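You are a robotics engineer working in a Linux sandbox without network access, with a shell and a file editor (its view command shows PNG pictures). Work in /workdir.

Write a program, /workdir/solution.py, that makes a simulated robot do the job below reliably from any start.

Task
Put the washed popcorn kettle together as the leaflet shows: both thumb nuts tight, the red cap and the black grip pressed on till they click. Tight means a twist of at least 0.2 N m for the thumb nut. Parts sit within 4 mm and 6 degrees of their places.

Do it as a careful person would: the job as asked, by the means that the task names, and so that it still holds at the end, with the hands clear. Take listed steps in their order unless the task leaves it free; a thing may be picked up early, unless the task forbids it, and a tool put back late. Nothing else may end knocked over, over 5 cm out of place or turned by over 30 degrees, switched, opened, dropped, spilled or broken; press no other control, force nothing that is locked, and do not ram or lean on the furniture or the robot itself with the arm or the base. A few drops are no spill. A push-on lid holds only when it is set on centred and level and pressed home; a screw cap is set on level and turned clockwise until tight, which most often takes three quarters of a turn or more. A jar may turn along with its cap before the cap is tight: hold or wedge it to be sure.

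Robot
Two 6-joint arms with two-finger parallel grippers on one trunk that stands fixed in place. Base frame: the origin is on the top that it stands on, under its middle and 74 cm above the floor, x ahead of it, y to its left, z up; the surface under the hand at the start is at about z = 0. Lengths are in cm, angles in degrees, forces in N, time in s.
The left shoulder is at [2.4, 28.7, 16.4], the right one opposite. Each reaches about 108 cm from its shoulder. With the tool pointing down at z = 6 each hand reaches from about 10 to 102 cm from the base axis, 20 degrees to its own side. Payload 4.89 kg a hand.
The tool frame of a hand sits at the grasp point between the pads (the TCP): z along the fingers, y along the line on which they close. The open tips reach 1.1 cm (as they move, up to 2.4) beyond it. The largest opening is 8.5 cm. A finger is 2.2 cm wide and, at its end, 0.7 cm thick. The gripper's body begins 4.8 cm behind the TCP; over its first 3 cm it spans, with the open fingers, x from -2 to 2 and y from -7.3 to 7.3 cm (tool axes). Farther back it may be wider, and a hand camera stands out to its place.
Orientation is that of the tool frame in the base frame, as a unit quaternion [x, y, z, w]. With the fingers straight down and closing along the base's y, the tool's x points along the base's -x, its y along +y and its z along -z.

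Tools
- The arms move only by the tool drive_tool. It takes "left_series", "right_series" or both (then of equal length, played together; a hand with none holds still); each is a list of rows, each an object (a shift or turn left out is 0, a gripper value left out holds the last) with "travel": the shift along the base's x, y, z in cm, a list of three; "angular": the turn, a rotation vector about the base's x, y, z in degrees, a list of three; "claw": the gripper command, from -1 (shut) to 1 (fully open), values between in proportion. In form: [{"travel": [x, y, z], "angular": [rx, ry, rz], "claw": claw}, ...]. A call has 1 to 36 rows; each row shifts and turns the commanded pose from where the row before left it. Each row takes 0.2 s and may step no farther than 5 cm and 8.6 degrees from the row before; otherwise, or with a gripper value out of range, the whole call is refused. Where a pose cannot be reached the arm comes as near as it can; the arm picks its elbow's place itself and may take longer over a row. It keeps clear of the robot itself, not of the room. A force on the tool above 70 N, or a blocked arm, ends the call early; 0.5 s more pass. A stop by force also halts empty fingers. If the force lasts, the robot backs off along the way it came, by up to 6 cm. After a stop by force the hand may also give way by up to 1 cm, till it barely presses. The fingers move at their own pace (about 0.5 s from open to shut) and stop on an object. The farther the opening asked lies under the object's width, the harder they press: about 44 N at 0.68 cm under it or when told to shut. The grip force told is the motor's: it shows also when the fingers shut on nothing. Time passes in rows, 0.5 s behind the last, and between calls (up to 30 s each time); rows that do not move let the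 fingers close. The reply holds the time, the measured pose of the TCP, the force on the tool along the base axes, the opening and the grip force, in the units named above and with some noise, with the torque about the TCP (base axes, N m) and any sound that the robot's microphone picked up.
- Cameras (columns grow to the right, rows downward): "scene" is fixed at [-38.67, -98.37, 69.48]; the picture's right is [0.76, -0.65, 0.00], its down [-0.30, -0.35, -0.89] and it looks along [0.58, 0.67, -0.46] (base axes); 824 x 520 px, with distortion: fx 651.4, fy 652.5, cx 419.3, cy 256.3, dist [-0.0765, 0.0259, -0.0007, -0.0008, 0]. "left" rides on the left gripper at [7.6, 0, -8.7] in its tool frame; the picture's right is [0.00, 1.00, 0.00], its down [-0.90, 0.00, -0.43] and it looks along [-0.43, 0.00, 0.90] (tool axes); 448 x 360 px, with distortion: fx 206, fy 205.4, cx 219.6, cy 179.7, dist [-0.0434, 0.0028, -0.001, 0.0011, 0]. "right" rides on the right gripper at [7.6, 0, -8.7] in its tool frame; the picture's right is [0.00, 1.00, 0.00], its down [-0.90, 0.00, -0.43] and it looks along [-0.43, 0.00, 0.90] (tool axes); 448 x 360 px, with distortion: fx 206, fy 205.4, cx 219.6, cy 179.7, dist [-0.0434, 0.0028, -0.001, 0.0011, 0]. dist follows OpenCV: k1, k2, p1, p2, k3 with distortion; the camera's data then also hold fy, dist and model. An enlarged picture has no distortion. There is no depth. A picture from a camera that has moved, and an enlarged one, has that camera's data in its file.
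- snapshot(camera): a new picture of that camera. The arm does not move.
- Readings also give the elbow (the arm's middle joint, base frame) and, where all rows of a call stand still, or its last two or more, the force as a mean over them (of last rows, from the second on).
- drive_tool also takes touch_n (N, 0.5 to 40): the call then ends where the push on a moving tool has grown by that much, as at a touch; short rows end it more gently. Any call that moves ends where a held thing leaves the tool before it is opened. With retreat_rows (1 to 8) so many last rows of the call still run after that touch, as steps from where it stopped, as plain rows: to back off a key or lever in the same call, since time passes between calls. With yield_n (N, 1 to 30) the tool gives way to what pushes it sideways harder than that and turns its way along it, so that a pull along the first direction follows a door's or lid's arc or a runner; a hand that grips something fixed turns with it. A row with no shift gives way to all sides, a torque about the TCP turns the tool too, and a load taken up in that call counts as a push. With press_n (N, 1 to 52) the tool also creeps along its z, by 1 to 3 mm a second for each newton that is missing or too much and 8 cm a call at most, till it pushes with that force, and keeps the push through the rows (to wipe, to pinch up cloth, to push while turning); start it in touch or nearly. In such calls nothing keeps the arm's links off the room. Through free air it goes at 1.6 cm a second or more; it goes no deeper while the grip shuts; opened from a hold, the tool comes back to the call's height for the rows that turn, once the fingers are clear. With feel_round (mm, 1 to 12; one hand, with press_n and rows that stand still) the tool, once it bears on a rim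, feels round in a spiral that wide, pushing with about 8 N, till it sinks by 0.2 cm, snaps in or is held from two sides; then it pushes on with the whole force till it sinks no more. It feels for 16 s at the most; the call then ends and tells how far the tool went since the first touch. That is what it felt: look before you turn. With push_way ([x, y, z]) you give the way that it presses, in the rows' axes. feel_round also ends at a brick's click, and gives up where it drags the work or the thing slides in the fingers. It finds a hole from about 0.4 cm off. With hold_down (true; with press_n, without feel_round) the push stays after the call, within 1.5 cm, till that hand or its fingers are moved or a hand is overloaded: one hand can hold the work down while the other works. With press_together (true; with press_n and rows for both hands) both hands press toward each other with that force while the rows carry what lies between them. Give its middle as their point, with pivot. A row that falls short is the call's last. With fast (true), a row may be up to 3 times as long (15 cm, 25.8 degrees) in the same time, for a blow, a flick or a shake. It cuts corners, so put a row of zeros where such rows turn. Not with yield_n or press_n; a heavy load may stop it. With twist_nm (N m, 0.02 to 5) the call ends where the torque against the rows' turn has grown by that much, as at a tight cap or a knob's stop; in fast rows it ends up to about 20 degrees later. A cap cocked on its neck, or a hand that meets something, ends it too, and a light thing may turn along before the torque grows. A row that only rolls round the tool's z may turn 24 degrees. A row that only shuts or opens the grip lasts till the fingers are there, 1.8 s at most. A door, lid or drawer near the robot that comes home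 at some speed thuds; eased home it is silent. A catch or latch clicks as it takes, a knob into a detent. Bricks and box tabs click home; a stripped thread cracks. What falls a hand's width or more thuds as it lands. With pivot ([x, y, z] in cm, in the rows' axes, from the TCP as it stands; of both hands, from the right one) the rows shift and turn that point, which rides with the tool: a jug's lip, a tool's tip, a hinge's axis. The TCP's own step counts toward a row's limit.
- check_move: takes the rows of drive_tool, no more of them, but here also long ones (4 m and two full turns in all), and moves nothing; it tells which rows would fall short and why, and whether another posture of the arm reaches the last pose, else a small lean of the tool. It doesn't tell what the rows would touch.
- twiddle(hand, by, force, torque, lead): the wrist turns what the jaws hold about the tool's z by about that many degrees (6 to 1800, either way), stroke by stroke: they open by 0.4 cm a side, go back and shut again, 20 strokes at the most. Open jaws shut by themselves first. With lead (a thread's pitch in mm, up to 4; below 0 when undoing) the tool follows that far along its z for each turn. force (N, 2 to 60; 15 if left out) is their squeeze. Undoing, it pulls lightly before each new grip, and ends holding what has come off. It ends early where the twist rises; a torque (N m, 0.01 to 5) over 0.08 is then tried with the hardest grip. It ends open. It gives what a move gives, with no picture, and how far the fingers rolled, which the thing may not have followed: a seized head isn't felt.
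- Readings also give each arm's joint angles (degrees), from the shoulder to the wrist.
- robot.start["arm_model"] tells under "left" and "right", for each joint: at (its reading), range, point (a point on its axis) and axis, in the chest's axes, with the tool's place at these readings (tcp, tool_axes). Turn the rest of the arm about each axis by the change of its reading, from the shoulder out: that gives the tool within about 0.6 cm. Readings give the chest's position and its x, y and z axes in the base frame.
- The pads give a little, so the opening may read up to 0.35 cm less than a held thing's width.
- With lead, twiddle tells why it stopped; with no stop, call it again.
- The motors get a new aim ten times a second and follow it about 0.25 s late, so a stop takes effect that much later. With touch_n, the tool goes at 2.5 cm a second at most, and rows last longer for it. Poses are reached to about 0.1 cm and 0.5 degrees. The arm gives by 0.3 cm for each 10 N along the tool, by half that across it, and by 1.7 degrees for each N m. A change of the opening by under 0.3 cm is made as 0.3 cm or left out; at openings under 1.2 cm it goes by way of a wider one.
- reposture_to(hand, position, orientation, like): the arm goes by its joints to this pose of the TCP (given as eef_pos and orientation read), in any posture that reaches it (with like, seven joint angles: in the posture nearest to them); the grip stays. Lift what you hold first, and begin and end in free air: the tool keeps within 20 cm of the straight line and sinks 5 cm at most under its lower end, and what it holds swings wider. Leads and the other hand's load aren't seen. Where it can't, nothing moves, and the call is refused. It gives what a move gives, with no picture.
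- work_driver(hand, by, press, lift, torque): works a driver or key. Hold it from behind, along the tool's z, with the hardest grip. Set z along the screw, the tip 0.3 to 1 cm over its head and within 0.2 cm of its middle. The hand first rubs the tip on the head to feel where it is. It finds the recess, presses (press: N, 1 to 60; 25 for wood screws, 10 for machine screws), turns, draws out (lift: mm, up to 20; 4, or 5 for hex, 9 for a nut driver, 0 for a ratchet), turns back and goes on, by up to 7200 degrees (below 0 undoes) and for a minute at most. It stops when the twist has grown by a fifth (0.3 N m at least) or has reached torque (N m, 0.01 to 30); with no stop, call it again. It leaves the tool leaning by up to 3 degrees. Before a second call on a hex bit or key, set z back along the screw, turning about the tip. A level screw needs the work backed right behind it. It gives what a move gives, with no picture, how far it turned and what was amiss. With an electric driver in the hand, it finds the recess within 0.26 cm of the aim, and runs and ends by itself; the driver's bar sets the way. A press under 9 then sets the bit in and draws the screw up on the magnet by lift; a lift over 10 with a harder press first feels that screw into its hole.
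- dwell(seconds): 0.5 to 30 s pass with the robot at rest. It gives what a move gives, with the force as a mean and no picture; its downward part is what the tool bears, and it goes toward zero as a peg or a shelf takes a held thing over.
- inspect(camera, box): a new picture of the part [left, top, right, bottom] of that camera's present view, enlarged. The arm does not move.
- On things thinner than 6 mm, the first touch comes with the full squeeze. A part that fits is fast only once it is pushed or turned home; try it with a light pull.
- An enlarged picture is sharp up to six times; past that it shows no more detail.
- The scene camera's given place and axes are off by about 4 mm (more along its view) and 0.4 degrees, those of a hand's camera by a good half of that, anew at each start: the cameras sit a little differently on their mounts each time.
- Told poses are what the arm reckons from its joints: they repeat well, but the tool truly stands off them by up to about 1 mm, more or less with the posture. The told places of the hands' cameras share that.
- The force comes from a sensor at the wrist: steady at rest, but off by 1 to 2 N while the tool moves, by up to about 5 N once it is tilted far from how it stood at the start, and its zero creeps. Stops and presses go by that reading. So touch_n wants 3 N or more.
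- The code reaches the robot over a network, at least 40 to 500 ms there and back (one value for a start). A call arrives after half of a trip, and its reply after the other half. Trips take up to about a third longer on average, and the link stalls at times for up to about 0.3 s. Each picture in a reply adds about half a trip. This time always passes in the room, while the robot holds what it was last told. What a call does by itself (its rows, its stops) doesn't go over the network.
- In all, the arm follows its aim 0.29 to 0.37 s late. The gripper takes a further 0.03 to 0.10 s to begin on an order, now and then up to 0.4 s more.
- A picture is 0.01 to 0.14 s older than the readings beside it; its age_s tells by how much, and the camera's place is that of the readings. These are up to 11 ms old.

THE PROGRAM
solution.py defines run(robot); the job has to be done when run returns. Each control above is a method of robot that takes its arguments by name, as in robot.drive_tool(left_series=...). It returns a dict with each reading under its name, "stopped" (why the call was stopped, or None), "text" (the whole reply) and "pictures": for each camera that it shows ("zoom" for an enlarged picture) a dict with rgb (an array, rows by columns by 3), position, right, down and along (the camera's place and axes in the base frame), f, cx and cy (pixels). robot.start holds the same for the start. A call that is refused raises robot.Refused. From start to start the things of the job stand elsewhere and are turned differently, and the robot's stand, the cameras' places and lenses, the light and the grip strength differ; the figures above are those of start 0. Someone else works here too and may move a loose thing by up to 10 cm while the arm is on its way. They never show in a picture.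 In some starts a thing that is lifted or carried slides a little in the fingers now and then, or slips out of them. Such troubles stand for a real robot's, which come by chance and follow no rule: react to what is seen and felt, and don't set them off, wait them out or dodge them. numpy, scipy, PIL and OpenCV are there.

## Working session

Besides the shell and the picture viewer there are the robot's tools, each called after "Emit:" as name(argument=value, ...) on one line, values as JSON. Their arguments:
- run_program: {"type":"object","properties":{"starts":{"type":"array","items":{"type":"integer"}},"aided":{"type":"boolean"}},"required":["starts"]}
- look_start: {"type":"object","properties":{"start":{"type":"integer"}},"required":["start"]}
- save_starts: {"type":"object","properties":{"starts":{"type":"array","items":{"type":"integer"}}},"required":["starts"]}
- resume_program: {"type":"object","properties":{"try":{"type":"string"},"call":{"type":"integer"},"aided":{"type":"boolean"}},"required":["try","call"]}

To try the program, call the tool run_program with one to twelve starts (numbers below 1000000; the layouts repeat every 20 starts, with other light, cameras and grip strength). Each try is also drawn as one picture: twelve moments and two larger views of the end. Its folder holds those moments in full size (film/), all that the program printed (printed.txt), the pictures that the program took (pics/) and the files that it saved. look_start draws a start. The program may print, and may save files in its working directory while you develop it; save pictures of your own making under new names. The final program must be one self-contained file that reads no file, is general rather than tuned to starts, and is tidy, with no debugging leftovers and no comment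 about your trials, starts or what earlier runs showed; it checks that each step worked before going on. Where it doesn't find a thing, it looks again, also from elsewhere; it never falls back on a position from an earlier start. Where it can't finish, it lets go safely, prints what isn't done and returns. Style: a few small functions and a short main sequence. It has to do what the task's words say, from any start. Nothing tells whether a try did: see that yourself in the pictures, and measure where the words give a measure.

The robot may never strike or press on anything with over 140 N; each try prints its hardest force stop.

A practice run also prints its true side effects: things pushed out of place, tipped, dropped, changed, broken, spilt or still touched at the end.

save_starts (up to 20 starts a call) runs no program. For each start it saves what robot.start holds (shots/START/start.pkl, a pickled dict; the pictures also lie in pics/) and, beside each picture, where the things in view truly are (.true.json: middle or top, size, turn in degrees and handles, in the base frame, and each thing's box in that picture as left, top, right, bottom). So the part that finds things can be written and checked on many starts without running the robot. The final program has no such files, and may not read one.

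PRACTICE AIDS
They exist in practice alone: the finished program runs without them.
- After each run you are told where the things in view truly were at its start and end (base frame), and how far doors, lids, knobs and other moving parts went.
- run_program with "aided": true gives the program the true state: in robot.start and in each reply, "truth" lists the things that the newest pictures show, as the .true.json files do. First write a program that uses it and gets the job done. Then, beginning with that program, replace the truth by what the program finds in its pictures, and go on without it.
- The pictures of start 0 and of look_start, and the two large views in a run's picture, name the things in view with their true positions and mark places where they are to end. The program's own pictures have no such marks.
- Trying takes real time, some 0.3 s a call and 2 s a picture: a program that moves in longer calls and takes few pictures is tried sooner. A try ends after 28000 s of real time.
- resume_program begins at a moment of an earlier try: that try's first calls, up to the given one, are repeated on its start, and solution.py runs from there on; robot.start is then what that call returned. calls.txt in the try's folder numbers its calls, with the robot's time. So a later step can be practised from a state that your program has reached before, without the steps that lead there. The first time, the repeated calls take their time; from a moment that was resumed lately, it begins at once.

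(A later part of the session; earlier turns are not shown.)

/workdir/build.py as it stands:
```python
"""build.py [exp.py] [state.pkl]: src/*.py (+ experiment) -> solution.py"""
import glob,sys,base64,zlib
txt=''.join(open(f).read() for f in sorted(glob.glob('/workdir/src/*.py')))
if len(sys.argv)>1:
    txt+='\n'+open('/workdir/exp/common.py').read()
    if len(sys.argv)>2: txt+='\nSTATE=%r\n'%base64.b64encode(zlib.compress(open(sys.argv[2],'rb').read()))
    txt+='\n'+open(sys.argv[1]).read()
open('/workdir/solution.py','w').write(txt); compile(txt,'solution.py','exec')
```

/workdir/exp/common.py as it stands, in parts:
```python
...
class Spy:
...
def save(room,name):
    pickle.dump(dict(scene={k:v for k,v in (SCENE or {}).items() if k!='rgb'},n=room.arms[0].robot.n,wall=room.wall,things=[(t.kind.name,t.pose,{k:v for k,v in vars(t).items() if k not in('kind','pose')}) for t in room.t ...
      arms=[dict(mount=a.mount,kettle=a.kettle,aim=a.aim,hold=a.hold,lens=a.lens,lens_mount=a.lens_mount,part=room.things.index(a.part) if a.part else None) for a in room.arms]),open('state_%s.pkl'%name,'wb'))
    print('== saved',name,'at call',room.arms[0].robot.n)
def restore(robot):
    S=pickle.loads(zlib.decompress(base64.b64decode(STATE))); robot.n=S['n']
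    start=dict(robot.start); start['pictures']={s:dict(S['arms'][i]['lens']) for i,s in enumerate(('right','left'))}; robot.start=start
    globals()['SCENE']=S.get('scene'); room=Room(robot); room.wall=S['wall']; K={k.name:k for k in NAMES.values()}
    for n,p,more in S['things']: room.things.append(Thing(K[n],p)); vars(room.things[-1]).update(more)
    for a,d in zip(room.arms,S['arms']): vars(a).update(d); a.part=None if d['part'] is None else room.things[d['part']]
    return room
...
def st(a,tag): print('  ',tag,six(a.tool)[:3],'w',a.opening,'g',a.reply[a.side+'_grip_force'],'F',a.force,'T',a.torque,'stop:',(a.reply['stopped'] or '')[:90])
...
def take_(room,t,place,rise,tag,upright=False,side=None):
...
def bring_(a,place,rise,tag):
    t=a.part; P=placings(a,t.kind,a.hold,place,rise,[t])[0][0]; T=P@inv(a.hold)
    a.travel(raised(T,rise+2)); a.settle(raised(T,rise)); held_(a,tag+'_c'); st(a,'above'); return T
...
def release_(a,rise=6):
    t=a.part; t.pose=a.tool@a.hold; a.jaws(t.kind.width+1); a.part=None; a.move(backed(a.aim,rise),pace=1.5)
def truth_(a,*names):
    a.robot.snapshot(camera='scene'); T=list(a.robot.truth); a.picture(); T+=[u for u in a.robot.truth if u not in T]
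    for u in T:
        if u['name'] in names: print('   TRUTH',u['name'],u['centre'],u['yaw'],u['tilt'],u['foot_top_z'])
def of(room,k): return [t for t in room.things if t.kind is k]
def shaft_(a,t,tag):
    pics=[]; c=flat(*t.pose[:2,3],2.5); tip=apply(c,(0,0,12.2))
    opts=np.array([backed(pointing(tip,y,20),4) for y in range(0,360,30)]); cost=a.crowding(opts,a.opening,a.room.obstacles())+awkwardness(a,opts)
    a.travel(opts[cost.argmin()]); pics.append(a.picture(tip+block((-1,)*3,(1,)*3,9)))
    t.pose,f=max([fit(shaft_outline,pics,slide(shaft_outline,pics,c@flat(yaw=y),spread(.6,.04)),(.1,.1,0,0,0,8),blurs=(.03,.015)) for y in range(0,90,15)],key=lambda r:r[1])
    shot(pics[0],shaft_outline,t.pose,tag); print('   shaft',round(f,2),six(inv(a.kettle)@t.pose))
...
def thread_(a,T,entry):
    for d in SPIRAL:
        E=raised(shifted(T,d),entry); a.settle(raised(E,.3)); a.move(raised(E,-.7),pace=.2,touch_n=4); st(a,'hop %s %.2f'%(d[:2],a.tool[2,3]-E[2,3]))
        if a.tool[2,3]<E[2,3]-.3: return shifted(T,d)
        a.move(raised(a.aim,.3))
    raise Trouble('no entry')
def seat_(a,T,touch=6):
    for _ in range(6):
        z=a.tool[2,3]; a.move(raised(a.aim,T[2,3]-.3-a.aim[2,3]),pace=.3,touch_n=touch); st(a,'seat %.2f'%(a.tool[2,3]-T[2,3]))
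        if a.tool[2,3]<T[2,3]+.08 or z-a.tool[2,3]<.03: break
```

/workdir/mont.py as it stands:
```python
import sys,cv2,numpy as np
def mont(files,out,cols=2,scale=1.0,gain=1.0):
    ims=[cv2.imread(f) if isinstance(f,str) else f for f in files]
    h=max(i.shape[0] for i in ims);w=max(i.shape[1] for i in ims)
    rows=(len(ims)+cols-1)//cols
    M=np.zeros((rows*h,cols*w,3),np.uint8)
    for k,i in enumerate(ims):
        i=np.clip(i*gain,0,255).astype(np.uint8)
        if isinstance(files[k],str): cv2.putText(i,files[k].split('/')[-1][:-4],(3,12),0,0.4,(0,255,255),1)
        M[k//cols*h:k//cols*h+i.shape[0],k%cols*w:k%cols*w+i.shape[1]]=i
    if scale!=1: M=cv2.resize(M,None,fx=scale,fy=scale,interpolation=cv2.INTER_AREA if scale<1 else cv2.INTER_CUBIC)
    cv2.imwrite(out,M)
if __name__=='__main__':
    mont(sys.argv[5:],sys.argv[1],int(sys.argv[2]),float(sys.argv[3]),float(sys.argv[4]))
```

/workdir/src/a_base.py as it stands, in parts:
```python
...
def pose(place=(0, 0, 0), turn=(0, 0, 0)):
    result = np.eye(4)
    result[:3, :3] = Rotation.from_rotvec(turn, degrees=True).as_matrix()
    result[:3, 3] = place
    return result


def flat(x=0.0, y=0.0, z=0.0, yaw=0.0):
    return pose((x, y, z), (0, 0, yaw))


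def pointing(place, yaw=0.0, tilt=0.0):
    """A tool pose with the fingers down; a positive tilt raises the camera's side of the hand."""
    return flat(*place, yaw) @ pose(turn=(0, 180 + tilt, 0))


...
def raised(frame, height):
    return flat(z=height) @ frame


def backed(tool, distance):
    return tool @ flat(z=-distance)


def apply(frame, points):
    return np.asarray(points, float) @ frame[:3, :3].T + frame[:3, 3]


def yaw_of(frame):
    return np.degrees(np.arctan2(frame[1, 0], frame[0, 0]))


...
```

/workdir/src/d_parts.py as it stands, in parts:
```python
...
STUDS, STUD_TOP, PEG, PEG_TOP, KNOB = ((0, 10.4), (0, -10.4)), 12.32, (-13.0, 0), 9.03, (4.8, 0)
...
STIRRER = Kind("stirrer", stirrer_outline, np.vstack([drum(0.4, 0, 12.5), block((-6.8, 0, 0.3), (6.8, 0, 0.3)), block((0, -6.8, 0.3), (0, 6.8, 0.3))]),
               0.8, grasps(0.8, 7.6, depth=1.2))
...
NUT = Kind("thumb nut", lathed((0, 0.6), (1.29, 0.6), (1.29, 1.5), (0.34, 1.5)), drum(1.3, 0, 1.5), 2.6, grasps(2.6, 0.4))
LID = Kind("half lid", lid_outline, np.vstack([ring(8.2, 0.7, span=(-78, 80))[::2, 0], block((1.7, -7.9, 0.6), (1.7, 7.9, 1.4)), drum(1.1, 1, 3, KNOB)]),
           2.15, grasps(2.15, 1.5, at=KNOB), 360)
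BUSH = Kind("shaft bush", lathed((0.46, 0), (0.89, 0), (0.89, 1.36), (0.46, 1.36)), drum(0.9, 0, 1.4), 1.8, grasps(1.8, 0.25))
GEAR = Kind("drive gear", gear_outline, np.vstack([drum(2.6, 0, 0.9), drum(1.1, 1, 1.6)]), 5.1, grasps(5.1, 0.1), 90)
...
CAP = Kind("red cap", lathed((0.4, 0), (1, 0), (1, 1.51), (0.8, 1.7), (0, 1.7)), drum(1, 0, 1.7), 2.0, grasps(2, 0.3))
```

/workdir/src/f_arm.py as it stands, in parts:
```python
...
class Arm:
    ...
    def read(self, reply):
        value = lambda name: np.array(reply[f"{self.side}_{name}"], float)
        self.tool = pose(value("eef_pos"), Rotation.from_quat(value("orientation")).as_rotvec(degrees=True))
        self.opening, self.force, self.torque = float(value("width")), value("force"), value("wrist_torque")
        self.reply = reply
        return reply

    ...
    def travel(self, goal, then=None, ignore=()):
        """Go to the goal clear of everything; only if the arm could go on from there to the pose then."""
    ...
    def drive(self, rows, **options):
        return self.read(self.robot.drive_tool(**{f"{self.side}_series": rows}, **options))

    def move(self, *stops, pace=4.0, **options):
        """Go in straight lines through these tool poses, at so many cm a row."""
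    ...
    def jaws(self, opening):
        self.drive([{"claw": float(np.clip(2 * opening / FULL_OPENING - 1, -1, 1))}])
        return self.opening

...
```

Emit:
resume_program(try="017_start56", call=170, aided=true)

```text
start 56: the program ran to its end; ended at 477 s after 51 calls; force stops 0; side effects: none; picture: runs/018_start56/film.png
truly, at the start (base frame, cm): inner pot middle [50.9, 29.6, 4.1], turned -98.0 degrees; stirrer middle [31.1, -22.8, 6.3], turned 64.0 degrees; crossbar middle [45.5, -24.0, 1.7], turned -90.0 degrees; spacer middle [6.9, -22.7, 0.8], turned -30.0 degrees; half lid middle [9.4, 15.3, 1.5], turned 35.0 degrees; spacer middle [42.6, -39.6, 0.8], turned 40.0 degrees; half lid middle [32.3, 26.3, 1.5], turned -84.0 degrees; shaft bush middle [36.4, -41.4, 0.7], turned 170.0 degrees; drive gear middle [22.7, 44.7, 0.8], turned -16.0 degrees; thumb nut middle [50.6, -42.3, 0.8], turned 136.0 degrees; thumb nut middle [49.7, -49.5, 0.8], turned 130.0 degrees; shaft cap middle [10.4, -14.5, 0.9], turned 4.0 degrees; handle grip middle [32.3, 40.7, 1.3], turned 165.0 degrees; kettle leaflet middle [64.2, -25.0, 13.3], turned -88.0 degrees; wooden rest middle [45.5, -24.0, 0.7], turned -90.0 degrees; kettle shell middle [32.2, 3.0, 6.2], turned -90.0 degrees
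truly, at the end (base frame, cm): inner pot middle [34.9, 2.8, 6.3], turned -105.0 degrees; stirrer middle [35.0, 2.9, 8.8], turned 91.0 degrees; crossbar middle [35.0, 2.9, 10.9], turned -90.0 degrees; half lid middle [9.4, 15.3, 1.5], turned 35.0 degrees; spacer middle [34.9, -7.5, 9.8], turned 114.0 degrees; half lid middle [32.3, 26.3, 1.5], turned -84.0 degrees; shaft bush middle [36.4, -41.4, 0.7], turned 170.0 degrees; drive gear middle [22.7, 44.7, 0.8], turned -16.0 degrees; thumb nut middle [34.9, -7.4, 12.1], turned -157.0 degrees; shaft cap middle [10.4, -14.5, 0.9], turned 4.0 degrees; handle grip middle [32.3, 40.7, 1.3], turned 165.0 degrees; kettle shell middle [32.2, 3.0, 6.2], turned -90.0 degrees; wooden rest middle [45.6, -24.0, 0.7], turned -90.0 degrees; kettle leaflet middle [64.2, -25.0, 13.3], turned -88.0 degrees
 w 3.0 g 37.6 F [ 0.4  1.  -2.8] T [-0.14  0.05  0.  ] stop: stopped in row 5 (right hand): the force on the tool changed by as much as was asked; the 
   TRUTH inner pot [35.0, 2.9, 6.3] -105.0 0 [2.2, 10.4]
   TRUTH stirrer [35.0, 2.9, 8.8] 91.0 0 [2.5, 15.0]
   TRUTH crossbar [35.0, 3.0, 10.9] -90.0 0 [10.6, 11.1]
== saved bar at call 200
nut right tilt 0 found 0.63 [-0.   -0.03  0.    0.    0.    0.  ]
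   down [ 50.61 -42.26   2.82] w 4.84 g 0.0 F [ 0.4  0.1 -0.9] T [0.   0.06 0.  ] stop: 
   shut [ 50.61 -42.27   2.82] w 2.6 g 37.6 F [ 0.1  0.2 -0.6] T [-0.05  0.02  0.  ] stop: 
   gripped 0.74 [-0.02  0.01  0.    0.    0.    0.  ]
   lifted [ 50.57 -42.25   7.81] w 2.6 g 38.2 F [ 1.   0.4 -0.8] T [-0.05  0.14 -0.02] stop: 
   held 0.71 [-0.06 -0.04 -0.08 -0.79  0.42 -0.  ] hold [ -0.02  -0.01   2.82 173.52  46.66  -0.2 ]
   held 0.83 [-0.02 -0.01 -0.14  0.33  1.01 -0.  ] hold [ -0.02  -0.01   2.82 173.52  46.66  -0.2 ]
   above [34.99 -7.41 15.95] w 2.55 g 38.1 F [ 0.3 -0.5 -1.1] T [0.07 0.04 0.  ] stop: 
   seat 0.58 [34.97 -7.44 14.51] w 2.55 g 37.6 F [1.2 0.  0. ] T [-0.03  0.21 -0.02] stop: stopped in row 7 (right hand): the force on the tool changed by as much as was asked; the 
   seat 0.58 [34.97 -7.44 14.51] w 2.55 g 37.7 F [ 1.6  0.1 -0.1] T [-0.01  0.21 -0.01] stop: stopped in row 3 (right hand): the force on the tool changed by as much as was asked; the 
== saved nut0on at call 217
   #218 twiddle {'hand': 'right', 'by': 1800, 'force': 15, 'torque': 0.3, 'lead': 1.0} -> t: 473.4 | left_eef_pos: [41.89, 36.03, 46.04] | left_orientation: [0.174, 0.985, 0.0, 0.001] | left_force: [1.1, 0.6, -0.2] | left_mean force: [1.02, 0.56, -0.41] | left_wrist_torque: [-0.08, 0.18, 0.01] | left_width: 1.79 | left_grip_force: 0.0 | left_joint angles: [-12.2, -17.9, 0.0, 87.9, 70.1, 89.9, -32.3] | left_elbow: [-6.6, 38.59, 56.8] | right_eef_pos: [34.91, -7.39, 14.2] | right_orientation: [0.844, 0.537, 0.003, 0.002] | right_force: [1.5, 0.9, -0.7] | right_mean force: [1.41, 1.02, -0.69] | right_wrist_torque: [-0.12, 0.2, -0.01] | right_width: 3.84 | right_grip_force: 0.2 | right_joint angles: [33.0, -0.5, 0.0, 122.1, 121.9, 90.3, 148.1] | right_elbow: [5.29, -41.6, 58.89] | chest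 position: [0.0, 0.0, 16.4] | chest axes: [[1.0, 0.0, 0.0], [0.0, 1.0, 0.0], [0.0, 0.0, 1.0]] | fingers rolled: 1120.0 | strokes: 7
   twiddled [34.91 -7.39 14.2 ] w 3.84 g 0.2 F [ 1.5  0.9 -0.7] T [-0.12  0.2  -0.01] stop: 
   TRUTH thumb nut [34.9, -7.4, 12.1] -157.0 0 [11.4, 12.9]
```

```bash
cd /workdir && cat $(ls -d runs/* | tail -1)/printed.txt | cut -c1-170 | head -24
```

```text
   shaft 0.99 [-0.01 -0.13  2.49  0.    0.    1.14]
bar right tilt 0 found 1.0 [ 0.08 -0.06  0.    0.    0.   -0.2 ]
   down [ 45.51 -24.02   3.28] w 5.29 g 0.1 F [ 0.1  1.1 -0.4] T [-0.14  0.   -0.01] stop: 
   shut [ 45.59 -24.04   3.27] w 3.0 g 38.0 F [ 0.8  0.9 -0.4] T [-0.07  0.11  0.  ] stop: 
   gripped 0.95 [ 0.04  0.03  0.    0.    0.   -0.09]
   lifted [ 45.55 -24.04   8.28] w 3.0 g 37.6 F [ 0.6  1.  -3.3] T [-0.16  0.07 -0.01] stop: 
   held 0.96 [ 0.02 -0.02 -0.09 -0.03  0.32 -0.01] hold [  -0.     -0.02    1.87  127.26 -126.97   -0.  ]
   held 0.95 [-0.03 -0.   -0.03 -0.07  0.02 -0.  ] hold [  -0.     -0.02    1.87  127.26 -126.97   -0.  ]
   above [35.06  2.97 17.99] w 3.0 g 37.7 F [ 0.8  0.1 -3.1] T [-0.02  0.11 -0.01] stop: 
   hop [0. 0.] -0.68 [35.04  2.87 16.3 ] w 3.0 g 37.8 F [ 0.4 -0.4 -2.5] T [0.07 0.04 0.  ] stop: 
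   centred [35.06  2.98 15.47] w 3.0 g 37.9 F [ 1.6  0.1 -3.6] T [-0.06  0.24 -0.01] stop: 
   hop [0. 0.] -0.72 [35.07  2.95 13.48] w 3.0 g 37.8 F [ 0.9  0.2 -2.6] T [-0.06  0.15  0.  ] stop: 
   seat -0.01 [35.03  2.92 12.47] w 3.0 g 37.6 F [ 0.4  1.  -2.8] T [-0.14  0.05  0.  ] stop: stopped in row 5 (right hand): the force on the tool changed by as much as w
   TRUTH inner pot [35.0, 2.9, 6.3] -105.0 0 [2.2, 10.4]
   TRUTH stirrer [35.0, 2.9, 8.8] 91.0 0 [2.5, 15.0]
   TRUTH crossbar [35.0, 3.0, 10.9] -90.0 0 [10.6, 11.1]
== saved bar at call 200
nut right tilt 0 found 0.63 [-0.   -0.03  0.    0.    0.    0.  ]
   down [ 50.61 -42.26   2.82] w 4.84 g 0.0 F [ 0.4  0.1 -0.9] T [0.   0.06 0.  ] stop: 
   shut [ 50.61 -42.27   2.82] w 2.6 g 37.6 F [ 0.1  0.2 -0.6] T [-0.05  0.02  0.  ] stop: 
   gripped 0.74 [-0.02  0.01  0.    0.    0.    0.  ]
   lifted [ 50.57 -42.25   7.81] w 2.6 g 38.2 F [ 1.   0.4 -0.8] T [-0.05  0.14 -0.02] stop: 
   held 0.71 [-0.06 -0.04 -0.08 -0.79  0.42 -0.  ] hold [ -0.02  -0.01   2.82 173.52  46.66  -0.2 ]
   held 0.83 [-0.02 -0.01 -0.14  0.33  1.01 -0.  ] hold [ -0.02  -0.01   2.82 173.52  46.66  -0.2 ]
```

```bash
cd /workdir && cat >> exp/common.py <<'E'
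def screw_(a,T):
    for i in range(5):
        r=a.read(a.robot.twiddle(hand=a.side,by=1800,force=15,torque=.3,lead=1.0)); st(a,'twiddled %.2f'%(a.tool[2,3]-T[2,3])); print('    ',{k:v for k,v in r.items() if k[:4] not in('left','righ','ches','text','trut')})
        if r['stopped'] or a.tool[2,3]-T[2,3]<.05: break
    a.aim=a.tool; a.part.pose=a.tool@a.hold; a.part=None; a.move(backed(a.tool,6)); truth_(a,'thumb nut')
E
cat > exp/e4.py <<'E'
def run(robot):
    robot=Spy(robot); room=restore(robot); R,L=room.arms; a=R; S=of(room,STIRRER)[0]
    screw_(a,a.kettle@flat(*STUDS[1],11.1)@inv(a.hold))
    t=of(room,NUT)[1]; pl=lambda a:a.kettle@flat(*STUDS[0],11.1); a=take_(room,t,pl,2,'nut',True); T=bring_(a,pl(a),2,'nut'); seat_(a,T); screw_(a,T); save(room,'nuts')
    for i,t in enumerate(of(room,LID)):
        pl=lambda a:a.kettle@flat(0,0,9.8,180*i); a=take_(room,t,pl,6,'lid%d'%i); T=bring_(a,pl(a),6,'lid%d'%i); seat_(a,T); release_(a); truth_(a,'half lid','inner pot'); save(room,'lid%d'%i)
E
python3 build.py exp/e4.py runs/018_start56/state_nut0on.pkl
```

```text
(no output)
```

Emit:
resume_program(try="018_start56", call=217, aided=true)

```text
start 56: the program ran to its end; ended at 837 s after 81 calls; force stops 0; side effects: none; picture: runs/019_start56/film.png
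truly, at the start (base frame, cm): inner pot middle [50.9, 29.6, 4.1], turned -98.0 degrees; stirrer middle [31.1, -22.8, 6.3], turned 64.0 degrees; crossbar middle [45.5, -24.0, 1.7], turned -90.0 degrees; spacer middle [6.9, -22.7, 0.8], turned -30.0 degrees; half lid middle [9.4, 15.3, 1.5], turned 35.0 degrees; spacer middle [42.6, -39.6, 0.8], turned 40.0 degrees; half lid middle [32.3, 26.3, 1.5], turned -84.0 degrees; shaft bush middle [36.4, -41.4, 0.7], turned 170.0 degrees; drive gear middle [22.7, 44.7, 0.8], turned -16.0 degrees; thumb nut middle [50.6, -42.3, 0.8], turned 136.0 degrees; thumb nut middle [49.7, -49.5, 0.8], turned 130.0 degrees; shaft cap middle [10.4, -14.5, 0.9], turned 4.0 degrees; handle grip middle [32.3, 40.7, 1.3], turned 165.0 degrees; kettle leaflet middle [64.2, -25.0, 13.3], turned -88.0 degrees; wooden rest middle [45.5, -24.0, 0.7], turned -90.0 degrees; kettle shell middle [32.2, 3.0, 6.2], turned -90.0 degrees
truly, at the end (base frame, cm): inner pot middle [34.9, 2.8, 6.3], turned -106.0 degrees; stirrer middle [34.9, 2.9, 8.8], turned 91.0 degrees; crossbar middle [35.0, 2.9, 10.8], turned -91.0 degrees; spacer middle [35.1, 13.3, 9.8], turned -118.0 degrees; half lid middle [39.9, 2.9, 11.2], turned 90.0 degrees; half lid middle [30.1, 3.0, 11.2], turned -91.0 degrees; shaft bush middle [36.4, -41.4, 0.7], turned 170.0 degrees; drive gear middle [22.7, 44.7, 0.8], turned -16.0 degrees; thumb nut middle [34.9, -7.4, 11.9], turned 32.0 degrees; thumb nut middle [35.0, 13.4, 11.8], turned -170.0 degrees; shaft cap middle [10.4, -14.5, 0.9], turned 4.0 degrees; handle grip middle [32.3, 40.7, 1.3], turned 165.0 degrees; kettle shell middle [32.1, 3.0, 6.2], turned -91.0 degrees; wooden rest middle [45.6, -24.0, 0.7], turned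 -90.0 degrees; kettle leaflet middle [64.2, -25.0, 13.3], turned -88.0 degrees
 'strokes': 6, 'pictures': {}}
   twiddled 0.07 [35.05 13.36 14.  ] w 3.92 g 0.1 F [ 1.4  0.1 -1.1] T [-0.01  0.2  -0.03] stop: the twist at the wrist rose to the torque asked for
     {'stopped': 'the twist at the wrist rose to the torque asked for', 't': 738.2, 'fingers rolled': 202.0, 'strokes': 4, 'pictures': {}}
   TRUTH thumb nut [34.9, -7.4, 11.9] 32.0 0 [11.1, 12.6]
   TRUTH thumb nut [35.0, 13.4, 11.8] -170.0 0 [11.1, 12.6]
== saved nuts at call 250
lid0 right tilt 30 found 0.91 [ 0.04  0.07  0.    0.    0.   -0.39]
   down [10.06 14.79  4.17] w 4.31 g 0.0 F [ 1.1  0.6 -1. ] T [-0.02  0.22  0.03] stop: 
   shut [10.06 14.77  4.17] w 2.16 g 38.1 F [ 0.9  0.9 -0.6] T [-0.03  0.13  0.03] stop: 
   gripped 0.77 [ 0.05 -0.04  0.    0.    0.    0.22]
   lifted [11.96 13.19  8.49] w 2.16 g 37.6 F [ 0.5  0.4 -3. ] T [ 0.05  0.21 -0.01] stop: 
   held 0.78 [-0.01  0.01 -0.01  0.04  0.03 -0.06] hold [  -2.67   -1.21    6.36 -168.92  -21.77   45.34]
   held 0.79 [ 0.02 -0.05 -0.01  0.03 -0.7   0.42] hold [  -2.67   -1.21    6.36 -168.92  -21.77   45.34]
   above [40.67  3.23 19.96] w 2.16 g 37.6 F [ 0.4  0.3 -1.3] T [-0.04  0.09 -0.04] stop: 
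   seat -0.15 [40.68  3.15 13.83] w 2.16 g 37.8 F [0.2 0.  3.4] T [0.03 0.31 0.  ] stop: 
   TRUTH inner pot [34.9, 2.8, 6.3] -106.0 0 [2.2, 10.4]
   TRUTH half lid [39.9, 2.9, 11.2] 90.0 0 [9.7, 12.7]
   TRUTH half lid [32.3, 26.3, 1.5] -84.0 0 [0.0, 3.0]
== saved lid0 at call 272
lid1 left tilt 0 found 0.98 [-0.03  0.09  0.    0.    0.   -0.31]
   down [32.31 26.26  4.03] w 4.4 g 0.2 F [0.8 0.5 0.2] T [-0.08  0.12  0.02] stop: 
   shut [32.44 26.2   3.95] w 2.16 g 38.3 F [ 0.5  0.9 -0.2] T [-0.13  0.11  0.02] stop: 
   gripped 0.9 [0.04 0.03 0.   0.   0.   0.08]
   lifted [32.36 26.23  8.96] w 2.16 g 37.2 F [ 1.1  0.8 -1.3] T [-0.11  0.18 -0.01] stop: 
   held 0.9 [-0.01  0.05  0.04  0.15  0.16 -0.03] hold [  -4.6     1.24    3.94 -178.33   23.56   -0.17]
   held 0.9 [ 0.01  0.05  0.05  0.26  0.16 -0.23] hold [  -4.6     1.24    3.94 -178.33   23.56   -0.17]
   above [30.26  2.91 19.77] w 2.16 g 38.0 F [ 1.2  1.  -0.5] T [-0.14  0.18  0.01] stop: 
   seat -0.12 [30.32  2.91 13.65] w 2.16 g 37.4 F [1.  0.6 0.4] T [-0.05  0.16  0.03] stop: stopped in row 22 (left hand): the force on the tool changed by as much as was asked; the 
   TRUTH inner pot [34.9, 2.8, 6.3] -106.0 0 [2.2, 10.4]
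   TRUTH half lid [39.9, 2.9, 11.2] 90.0 0 [9.7, 12.7]
   TRUTH half lid [30.1, 3.0, 11.2] -91.0 0 [9.7, 12.7]
== saved lid1 at call 298
```

```bash
cd /workdir && cat $(ls -d runs/* | tail -1)/printed.txt | cut -c1-330 | head -36 | grep -v -e '^   down' -e '^   shut' -e '^   lifted' -e '^   above'
```

```text
   twiddled 0.22 [34.94 -7.47 14.15] w 3.89 g 0.1 F [ 1.4  0.4 -0.2] T [-0.04  0.2  -0.01] stop: 
     {'stopped': None, 't': 473.4, 'fingers rolled': 1120.0, 'strokes': 7, 'pictures': {}}
   twiddled 0.03 [34.85 -7.52 13.96] w 3.89 g 0.0 F [1.5 0.1 0.1] T [ 0.    0.21 -0.02] stop: 
     {'stopped': None, 't': 534.8, 'fingers rolled': 900.0, 'strokes': 6, 'pictures': {}}
   TRUTH thumb nut [34.9, -7.5, 11.9] 32.0 0 [11.1, 12.6]
   TRUTH thumb nut [49.7, -49.5, 0.8] 130.0 0 [0.0, 1.5]
nut right tilt 0 found 0.66 [-0.03  0.    0.    0.    0.    0.  ]
   gripped 0.72 [0.   0.04 0.   0.   0.   0.  ]
   held 0.72 [-0.07 -0.   -0.06 -0.28  0.68 -0.  ] hold [ -0.01   0.03   2.82 173.74  46.67   0.33]
   held 0.81 [-0.06  0.01 -0.11 -0.53  0.5   0.  ] hold [ -0.01   0.03   2.82 173.74  46.67   0.33]
   seat 1.04 [35.11 13.39 14.97] w 2.6 g 37.2 F [1.1 0.6 0. ] T [-0.13  0.25 -0.03] stop: stopped in row 5 (right hand): the force on the tool changed by as much as was asked; the 
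   seat 0.57 [35.08 13.38 14.5 ] w 2.6 g 37.8 F [ 1.1 -0.1  0.2] T [ 0.02  0.17 -0.02] stop: stopped in row 4 (right hand): the force on the tool changed by as much as was asked; the 
   seat 0.57 [35.08 13.38 14.5 ] w 2.6 g 38.4 F [1.4 0.2 0.3] T [ 0.01  0.17 -0.01] stop: stopped in row 3 (right hand): the force on the tool changed by as much as was asked; the 
   twiddled 0.26 [35.07 13.37 14.19] w 3.89 g 0.1 F [ 1.  -0.3 -0.4] T [ 0.03  0.14 -0.02] stop: 
     {'stopped': None, 't': 643.3, 'fingers rolled': 1060.0, 'strokes': 7, 'pictures': {}}
   twiddled 0.12 [35.05 13.41 14.05] w 3.89 g 0.1 F [ 1.8  0.1 -0.7] T [-0.01  0.25 -0.02] stop: 
     {'stopped': None, 't': 704.1, 'fingers rolled': 900.0, 'strokes': 6, 'pictures': {}}
   twiddled 0.07 [35.05 13.36 14.  ] w 3.92 g 0.1 F [ 1.4  0.1 -1.1] T [-0.01  0.2  -0.03] stop: the twist at the wrist rose to the torque asked for
     {'stopped': 'the twist at the wrist rose to the torque asked for', 't': 738.2, 'fingers rolled': 202.0, 'strokes': 4, 'pictures': {}}
   TRUTH thumb nut [34.9, -7.4, 11.9] 32.0 0 [11.1, 12.6]
   TRUTH thumb nut [35.0, 13.4, 11.8] -170.0 0 [11.1, 12.6]
== saved nuts at call 250
lid0 right tilt 30 found 0.91 [ 0.04  0.07  0.    0.    0.   -0.39]
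   gripped 0.77 [ 0.05 -0.04  0.    0.    0.    0.22]
   held 0.78 [-0.01  0.01 -0.01  0.04  0.03 -0.06] hold [  -2.67   -1.21    6.36 -168.92  -21.77   45.34]
   held 0.79 [ 0.02 -0.05 -0.01  0.03 -0.7   0.42] hold [  -2.67   -1.21    6.36 -168.92  -21.77   45.34]
   seat -0.15 [40.68  3.15 13.83] w 2.16 g 37.8 F [0.2 0.  3.4] T [0.03 0.31 0.  ] stop: 
   TRUTH inner pot [34.9, 2.8, 6.3] -106.0 0 [2.2, 10.4]
```

```bash
cd /workdir
cat > exp/e4.py <<'E'
def run(robot):
    robot=Spy(robot); room=restore(robot); R,L=room.arms; a=R; S=of(room,STIRRER)[0]
    L.jaws(5); shaft_(L,S,'shaft1')
    t=of(room,BUSH)[0]; pl=lambda a:flat(*S.pose[:2,3],11.1); a=take_(room,t,pl,5,'bush'); T=bring_(a,pl(a),5,'bush'); T=thread_(a,T,4.0); seat_(a,T); release_(a); truth_(a,'shaft bush','stirrer'); 
    a.jaws(5); shaft_(a,S,'shaft2'); save(room,'bush')
    t=of(room,GEAR)[0]; pl=lambda a:S.pose@flat(z=10); a=take_(room,t,pl,3.5,'gear',True); T=bring_(a,pl(a),3.5,'gear'); T=thread_(a,T,2.6); seat_(a,T); release_(a); truth_(a,'drive gear','stirrer'); 
    a.jaws(5); shaft_(a,S,'shaft3'); save(room,'gear')
    t=of(room,CAP)[0]; pl=lambda a:flat(*S.pose[:2,3],14.1); a=take_(room,t,pl,2,'cap'); T=bring_(a,pl(a),2,'cap'); seat_(a,T); save(room,'capon'); release_(a); truth_(a,'shaft cap')
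    top=pointing(apply(t.pose,(0,0,1.7+2.42)),yaw_of(a.tool)+180); a.jaws(0); a.travel(raised(top,2)); a.move(raised(top,-1),pace=.2,touch_n=4); st(a,'touch cap')
    for f in (10,20,30,45):
        r=a.drive([{}]*8,press_n=f); st(a,'press %d'%f); print('     ',{k:v for k,v in r.items() if k[:4] not in('left','righ','ches','text','trut','pict')})
    a.aim=a.tool; a.move(raised(a.tool,6)); truth_(a,'shaft cap'); save(room,'cap')
E
python3 build.py exp/e4.py runs/019_start56/state_lid1.pkl
```

```text
(no output)
```

Emit:
resume_program(try="019_start56", call=298, aided=true)

```text
start 56: the program crashed; ended at 906 s after 36 calls; force stops 0; side effects: none; picture: runs/020_start56/film.png
truly, at the start (base frame, cm): inner pot middle [50.9, 29.6, 4.1], turned -98.0 degrees; stirrer middle [31.1, -22.8, 6.3], turned 64.0 degrees; crossbar middle [45.5, -24.0, 1.7], turned -90.0 degrees; spacer middle [6.9, -22.7, 0.8], turned -30.0 degrees; half lid middle [9.4, 15.3, 1.5], turned 35.0 degrees; spacer middle [42.6, -39.6, 0.8], turned 40.0 degrees; half lid middle [32.3, 26.3, 1.5], turned -84.0 degrees; shaft bush middle [36.4, -41.4, 0.7], turned 170.0 degrees; drive gear middle [22.7, 44.7, 0.8], turned -16.0 degrees; thumb nut middle [50.6, -42.3, 0.8], turned 136.0 degrees; thumb nut middle [49.7, -49.5, 0.8], turned 130.0 degrees; shaft cap middle [10.4, -14.5, 0.9], turned 4.0 degrees; handle grip middle [32.3, 40.7, 1.3], turned 165.0 degrees; kettle leaflet middle [64.2, -25.0, 13.3], turned -88.0 degrees; wooden rest middle [45.5, -24.0, 0.7], turned -90.0 degrees; kettle shell middle [32.2, 3.0, 6.2], turned -90.0 degrees
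truly, at the end (base frame, cm): inner pot middle [34.9, 2.8, 6.3], turned -105.0 degrees; stirrer middle [35.0, 2.9, 8.8], turned 91.0 degrees; crossbar middle [35.0, 2.9, 10.8], turned -90.0 degrees; half lid middle [39.9, 2.9, 11.2], turned 89.0 degrees; spacer middle [34.9, -7.5, 9.8], turned 114.0 degrees; half lid middle [30.2, 2.9, 11.2], turned -90.0 degrees; shaft bush middle [35.0, 2.9, 11.8], turned 165.0 degrees; thumb nut middle [34.9, -7.4, 11.9], turned 32.0 degrees; thumb nut middle [35.0, 13.4, 11.8], turned -162.0 degrees; shaft cap middle [10.4, -14.5, 0.9], turned 4.0 degrees; handle grip middle [32.3, 40.7, 1.3], turned 165.0 degrees; kettle shell middle [32.1, 3.0, 6.2], turned -90.0 degrees; wooden rest middle [45.6, -24.0, 0.7], turned -90.0 degrees; kettle leaflet middle [64.2, -25.0, 13.3], turned -88.0 degrees
   shaft 0.87 [-0.03 -0.09  2.48  0.    0.    0.59]
bush left tilt 0 found 0.97 [ 0.01  0.1   0.    0.    0.   -0.  ]
   down [ 36.27 -41.48   2.65] w 4.0 g 0.1 F [ 1.   0.5 -0.4] T [-0.07  0.17  0.01] stop: 
   shut [ 36.38 -41.51   2.68] w 1.79 g 38.0 F [ 0.7  0.5 -0.2] T [-0.07  0.12  0.  ] stop: 
   gripped 0.94 [0.01 0.   0.   0.   0.   0.  ]
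   lifted [ 36.43 -41.49   7.66] w 1.79 g 38.3 F [ 0.7  0.4 -0.7] T [-0.06  0.13  0.  ] stop: 
   held 1.0 [-0.07  0.07 -0.03  1.06  0.79 -0.  ] hold [  0.04  -0.     2.68 166.2  -68.88  -0.37]
   held 0.96 [-0.05  0.03 -0.01  1.09  1.05  0.  ] hold [  0.04  -0.     2.68 166.2  -68.88  -0.37]
   above [34.93  2.79 18.79] w 1.79 g 37.9 F [ 1.   1.  -0.6] T [-0.13  0.15  0.01] stop: 
   hop [0. 0.] -0.67 [35.06  2.85 17.11] w 1.79 g 38.0 F [0.9 0.9 0.1] T [-0.14  0.16  0.03] stop: 
   seat -0.05 [35.02  2.84 13.73] w 1.79 g 38.0 F [-0.6  1.8  5.5] T [-0.08  0.17  0.02] stop: 
   TRUTH stirrer [35.0, 2.9, 8.8] 91.0 0 [2.5, 15.0]
   TRUTH shaft bush [35.0, 2.9, 11.8] 165.0 0 [11.1, 12.5]
   shaft 0.96 [-0.05 -0.13  2.48  0.    0.    0.57]
== saved bush at call 334
Traceback (most recent call last):
  File "solution.py", line 765, in run
    t=of(room,GEAR)[0]; pl=lambda a:S.pose@flat(z=10); a=take_(room,t,pl,3.5,'gear',True); T=bring_(a,pl(a),3.5,'gear'); T=thread_(a,T,2.6); seat_(a,T); release_(a); truth_(a,'drive gear','stirrer');
                                                         ~~~~~^^^^^^^^^^^^^^^^^^^^^^^^^^^
  File "solution.py", line 707, in take_
    a,g=choose_(room,t,place,rise,upright,side); k=t.kind
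        ~~~~~~~^^^^^^^^^^^^^^^^^^^^^^^^^^^^^^^^
  File "solution.py", line 705, in choose_
    raise Trouble('no grasp')
<run_path>.Trouble: no grasp
```

```bash
cd /workdir && cat $(ls -d runs/* | tail -1)/printed.txt | cut -c1-130 | head -40 | grep -v -e '^   down' -e '^   shut' -e '^   lifted' -e '^   above'; python3 mont.py /tmp/a.png 4 1 1 $(ls -d runs/* | tail -1)/v_*.png
```

```text
   shaft 0.87 [-0.03 -0.09  2.48  0.    0.    0.59]
bush left tilt 0 found 0.97 [ 0.01  0.1   0.    0.    0.   -0.  ]
   gripped 0.94 [0.01 0.   0.   0.   0.   0.  ]
   held 1.0 [-0.07  0.07 -0.03  1.06  0.79 -0.  ] hold [  0.04  -0.     2.68 166.2  -68.88  -0.37]
   held 0.96 [-0.05  0.03 -0.01  1.09  1.05  0.  ] hold [  0.04  -0.     2.68 166.2  -68.88  -0.37]
   hop [0. 0.] -0.67 [35.06  2.85 17.11] w 1.79 g 38.0 F [0.9 0.9 0.1] T [-0.14  0.16  0.03] stop: 
   seat -0.05 [35.02  2.84 13.73] w 1.79 g 38.0 F [-0.6  1.8  5.5] T [-0.08  0.17  0.02] stop: 
   TRUTH stirrer [35.0, 2.9, 8.8] 91.0 0 [2.5, 15.0]
   TRUTH shaft bush [35.0, 2.9, 11.8] 165.0 0 [11.1, 12.5]
   shaft 0.96 [-0.05 -0.13  2.48  0.    0.    0.57]
== saved bush at call 334
Traceback (most recent call last):
  File "solution.py", line 765, in run
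    t=of(room,GEAR)[0]; pl=lambda a:S.pose@flat(z=10); a=take_(room,t,pl,3.5,'gear',True); T=bring_(a,pl(a),3.5,'gear'); T=thread_
                                                         ~~~~~^^^^^^^^^^^^^^^^^^^^^^^^^^^
  File "solution.py", line 707, in take_
    a,g=choose_(room,t,place,rise,upright,side); k=t.kind
        ~~~~~~~^^^^^^^^^^^^^^^^^^^^^^^^^^^^^^^^
  File "solution.py", line 705, in choose_
    raise Trouble('no grasp')
<run_path>.Trouble: no grasp
```

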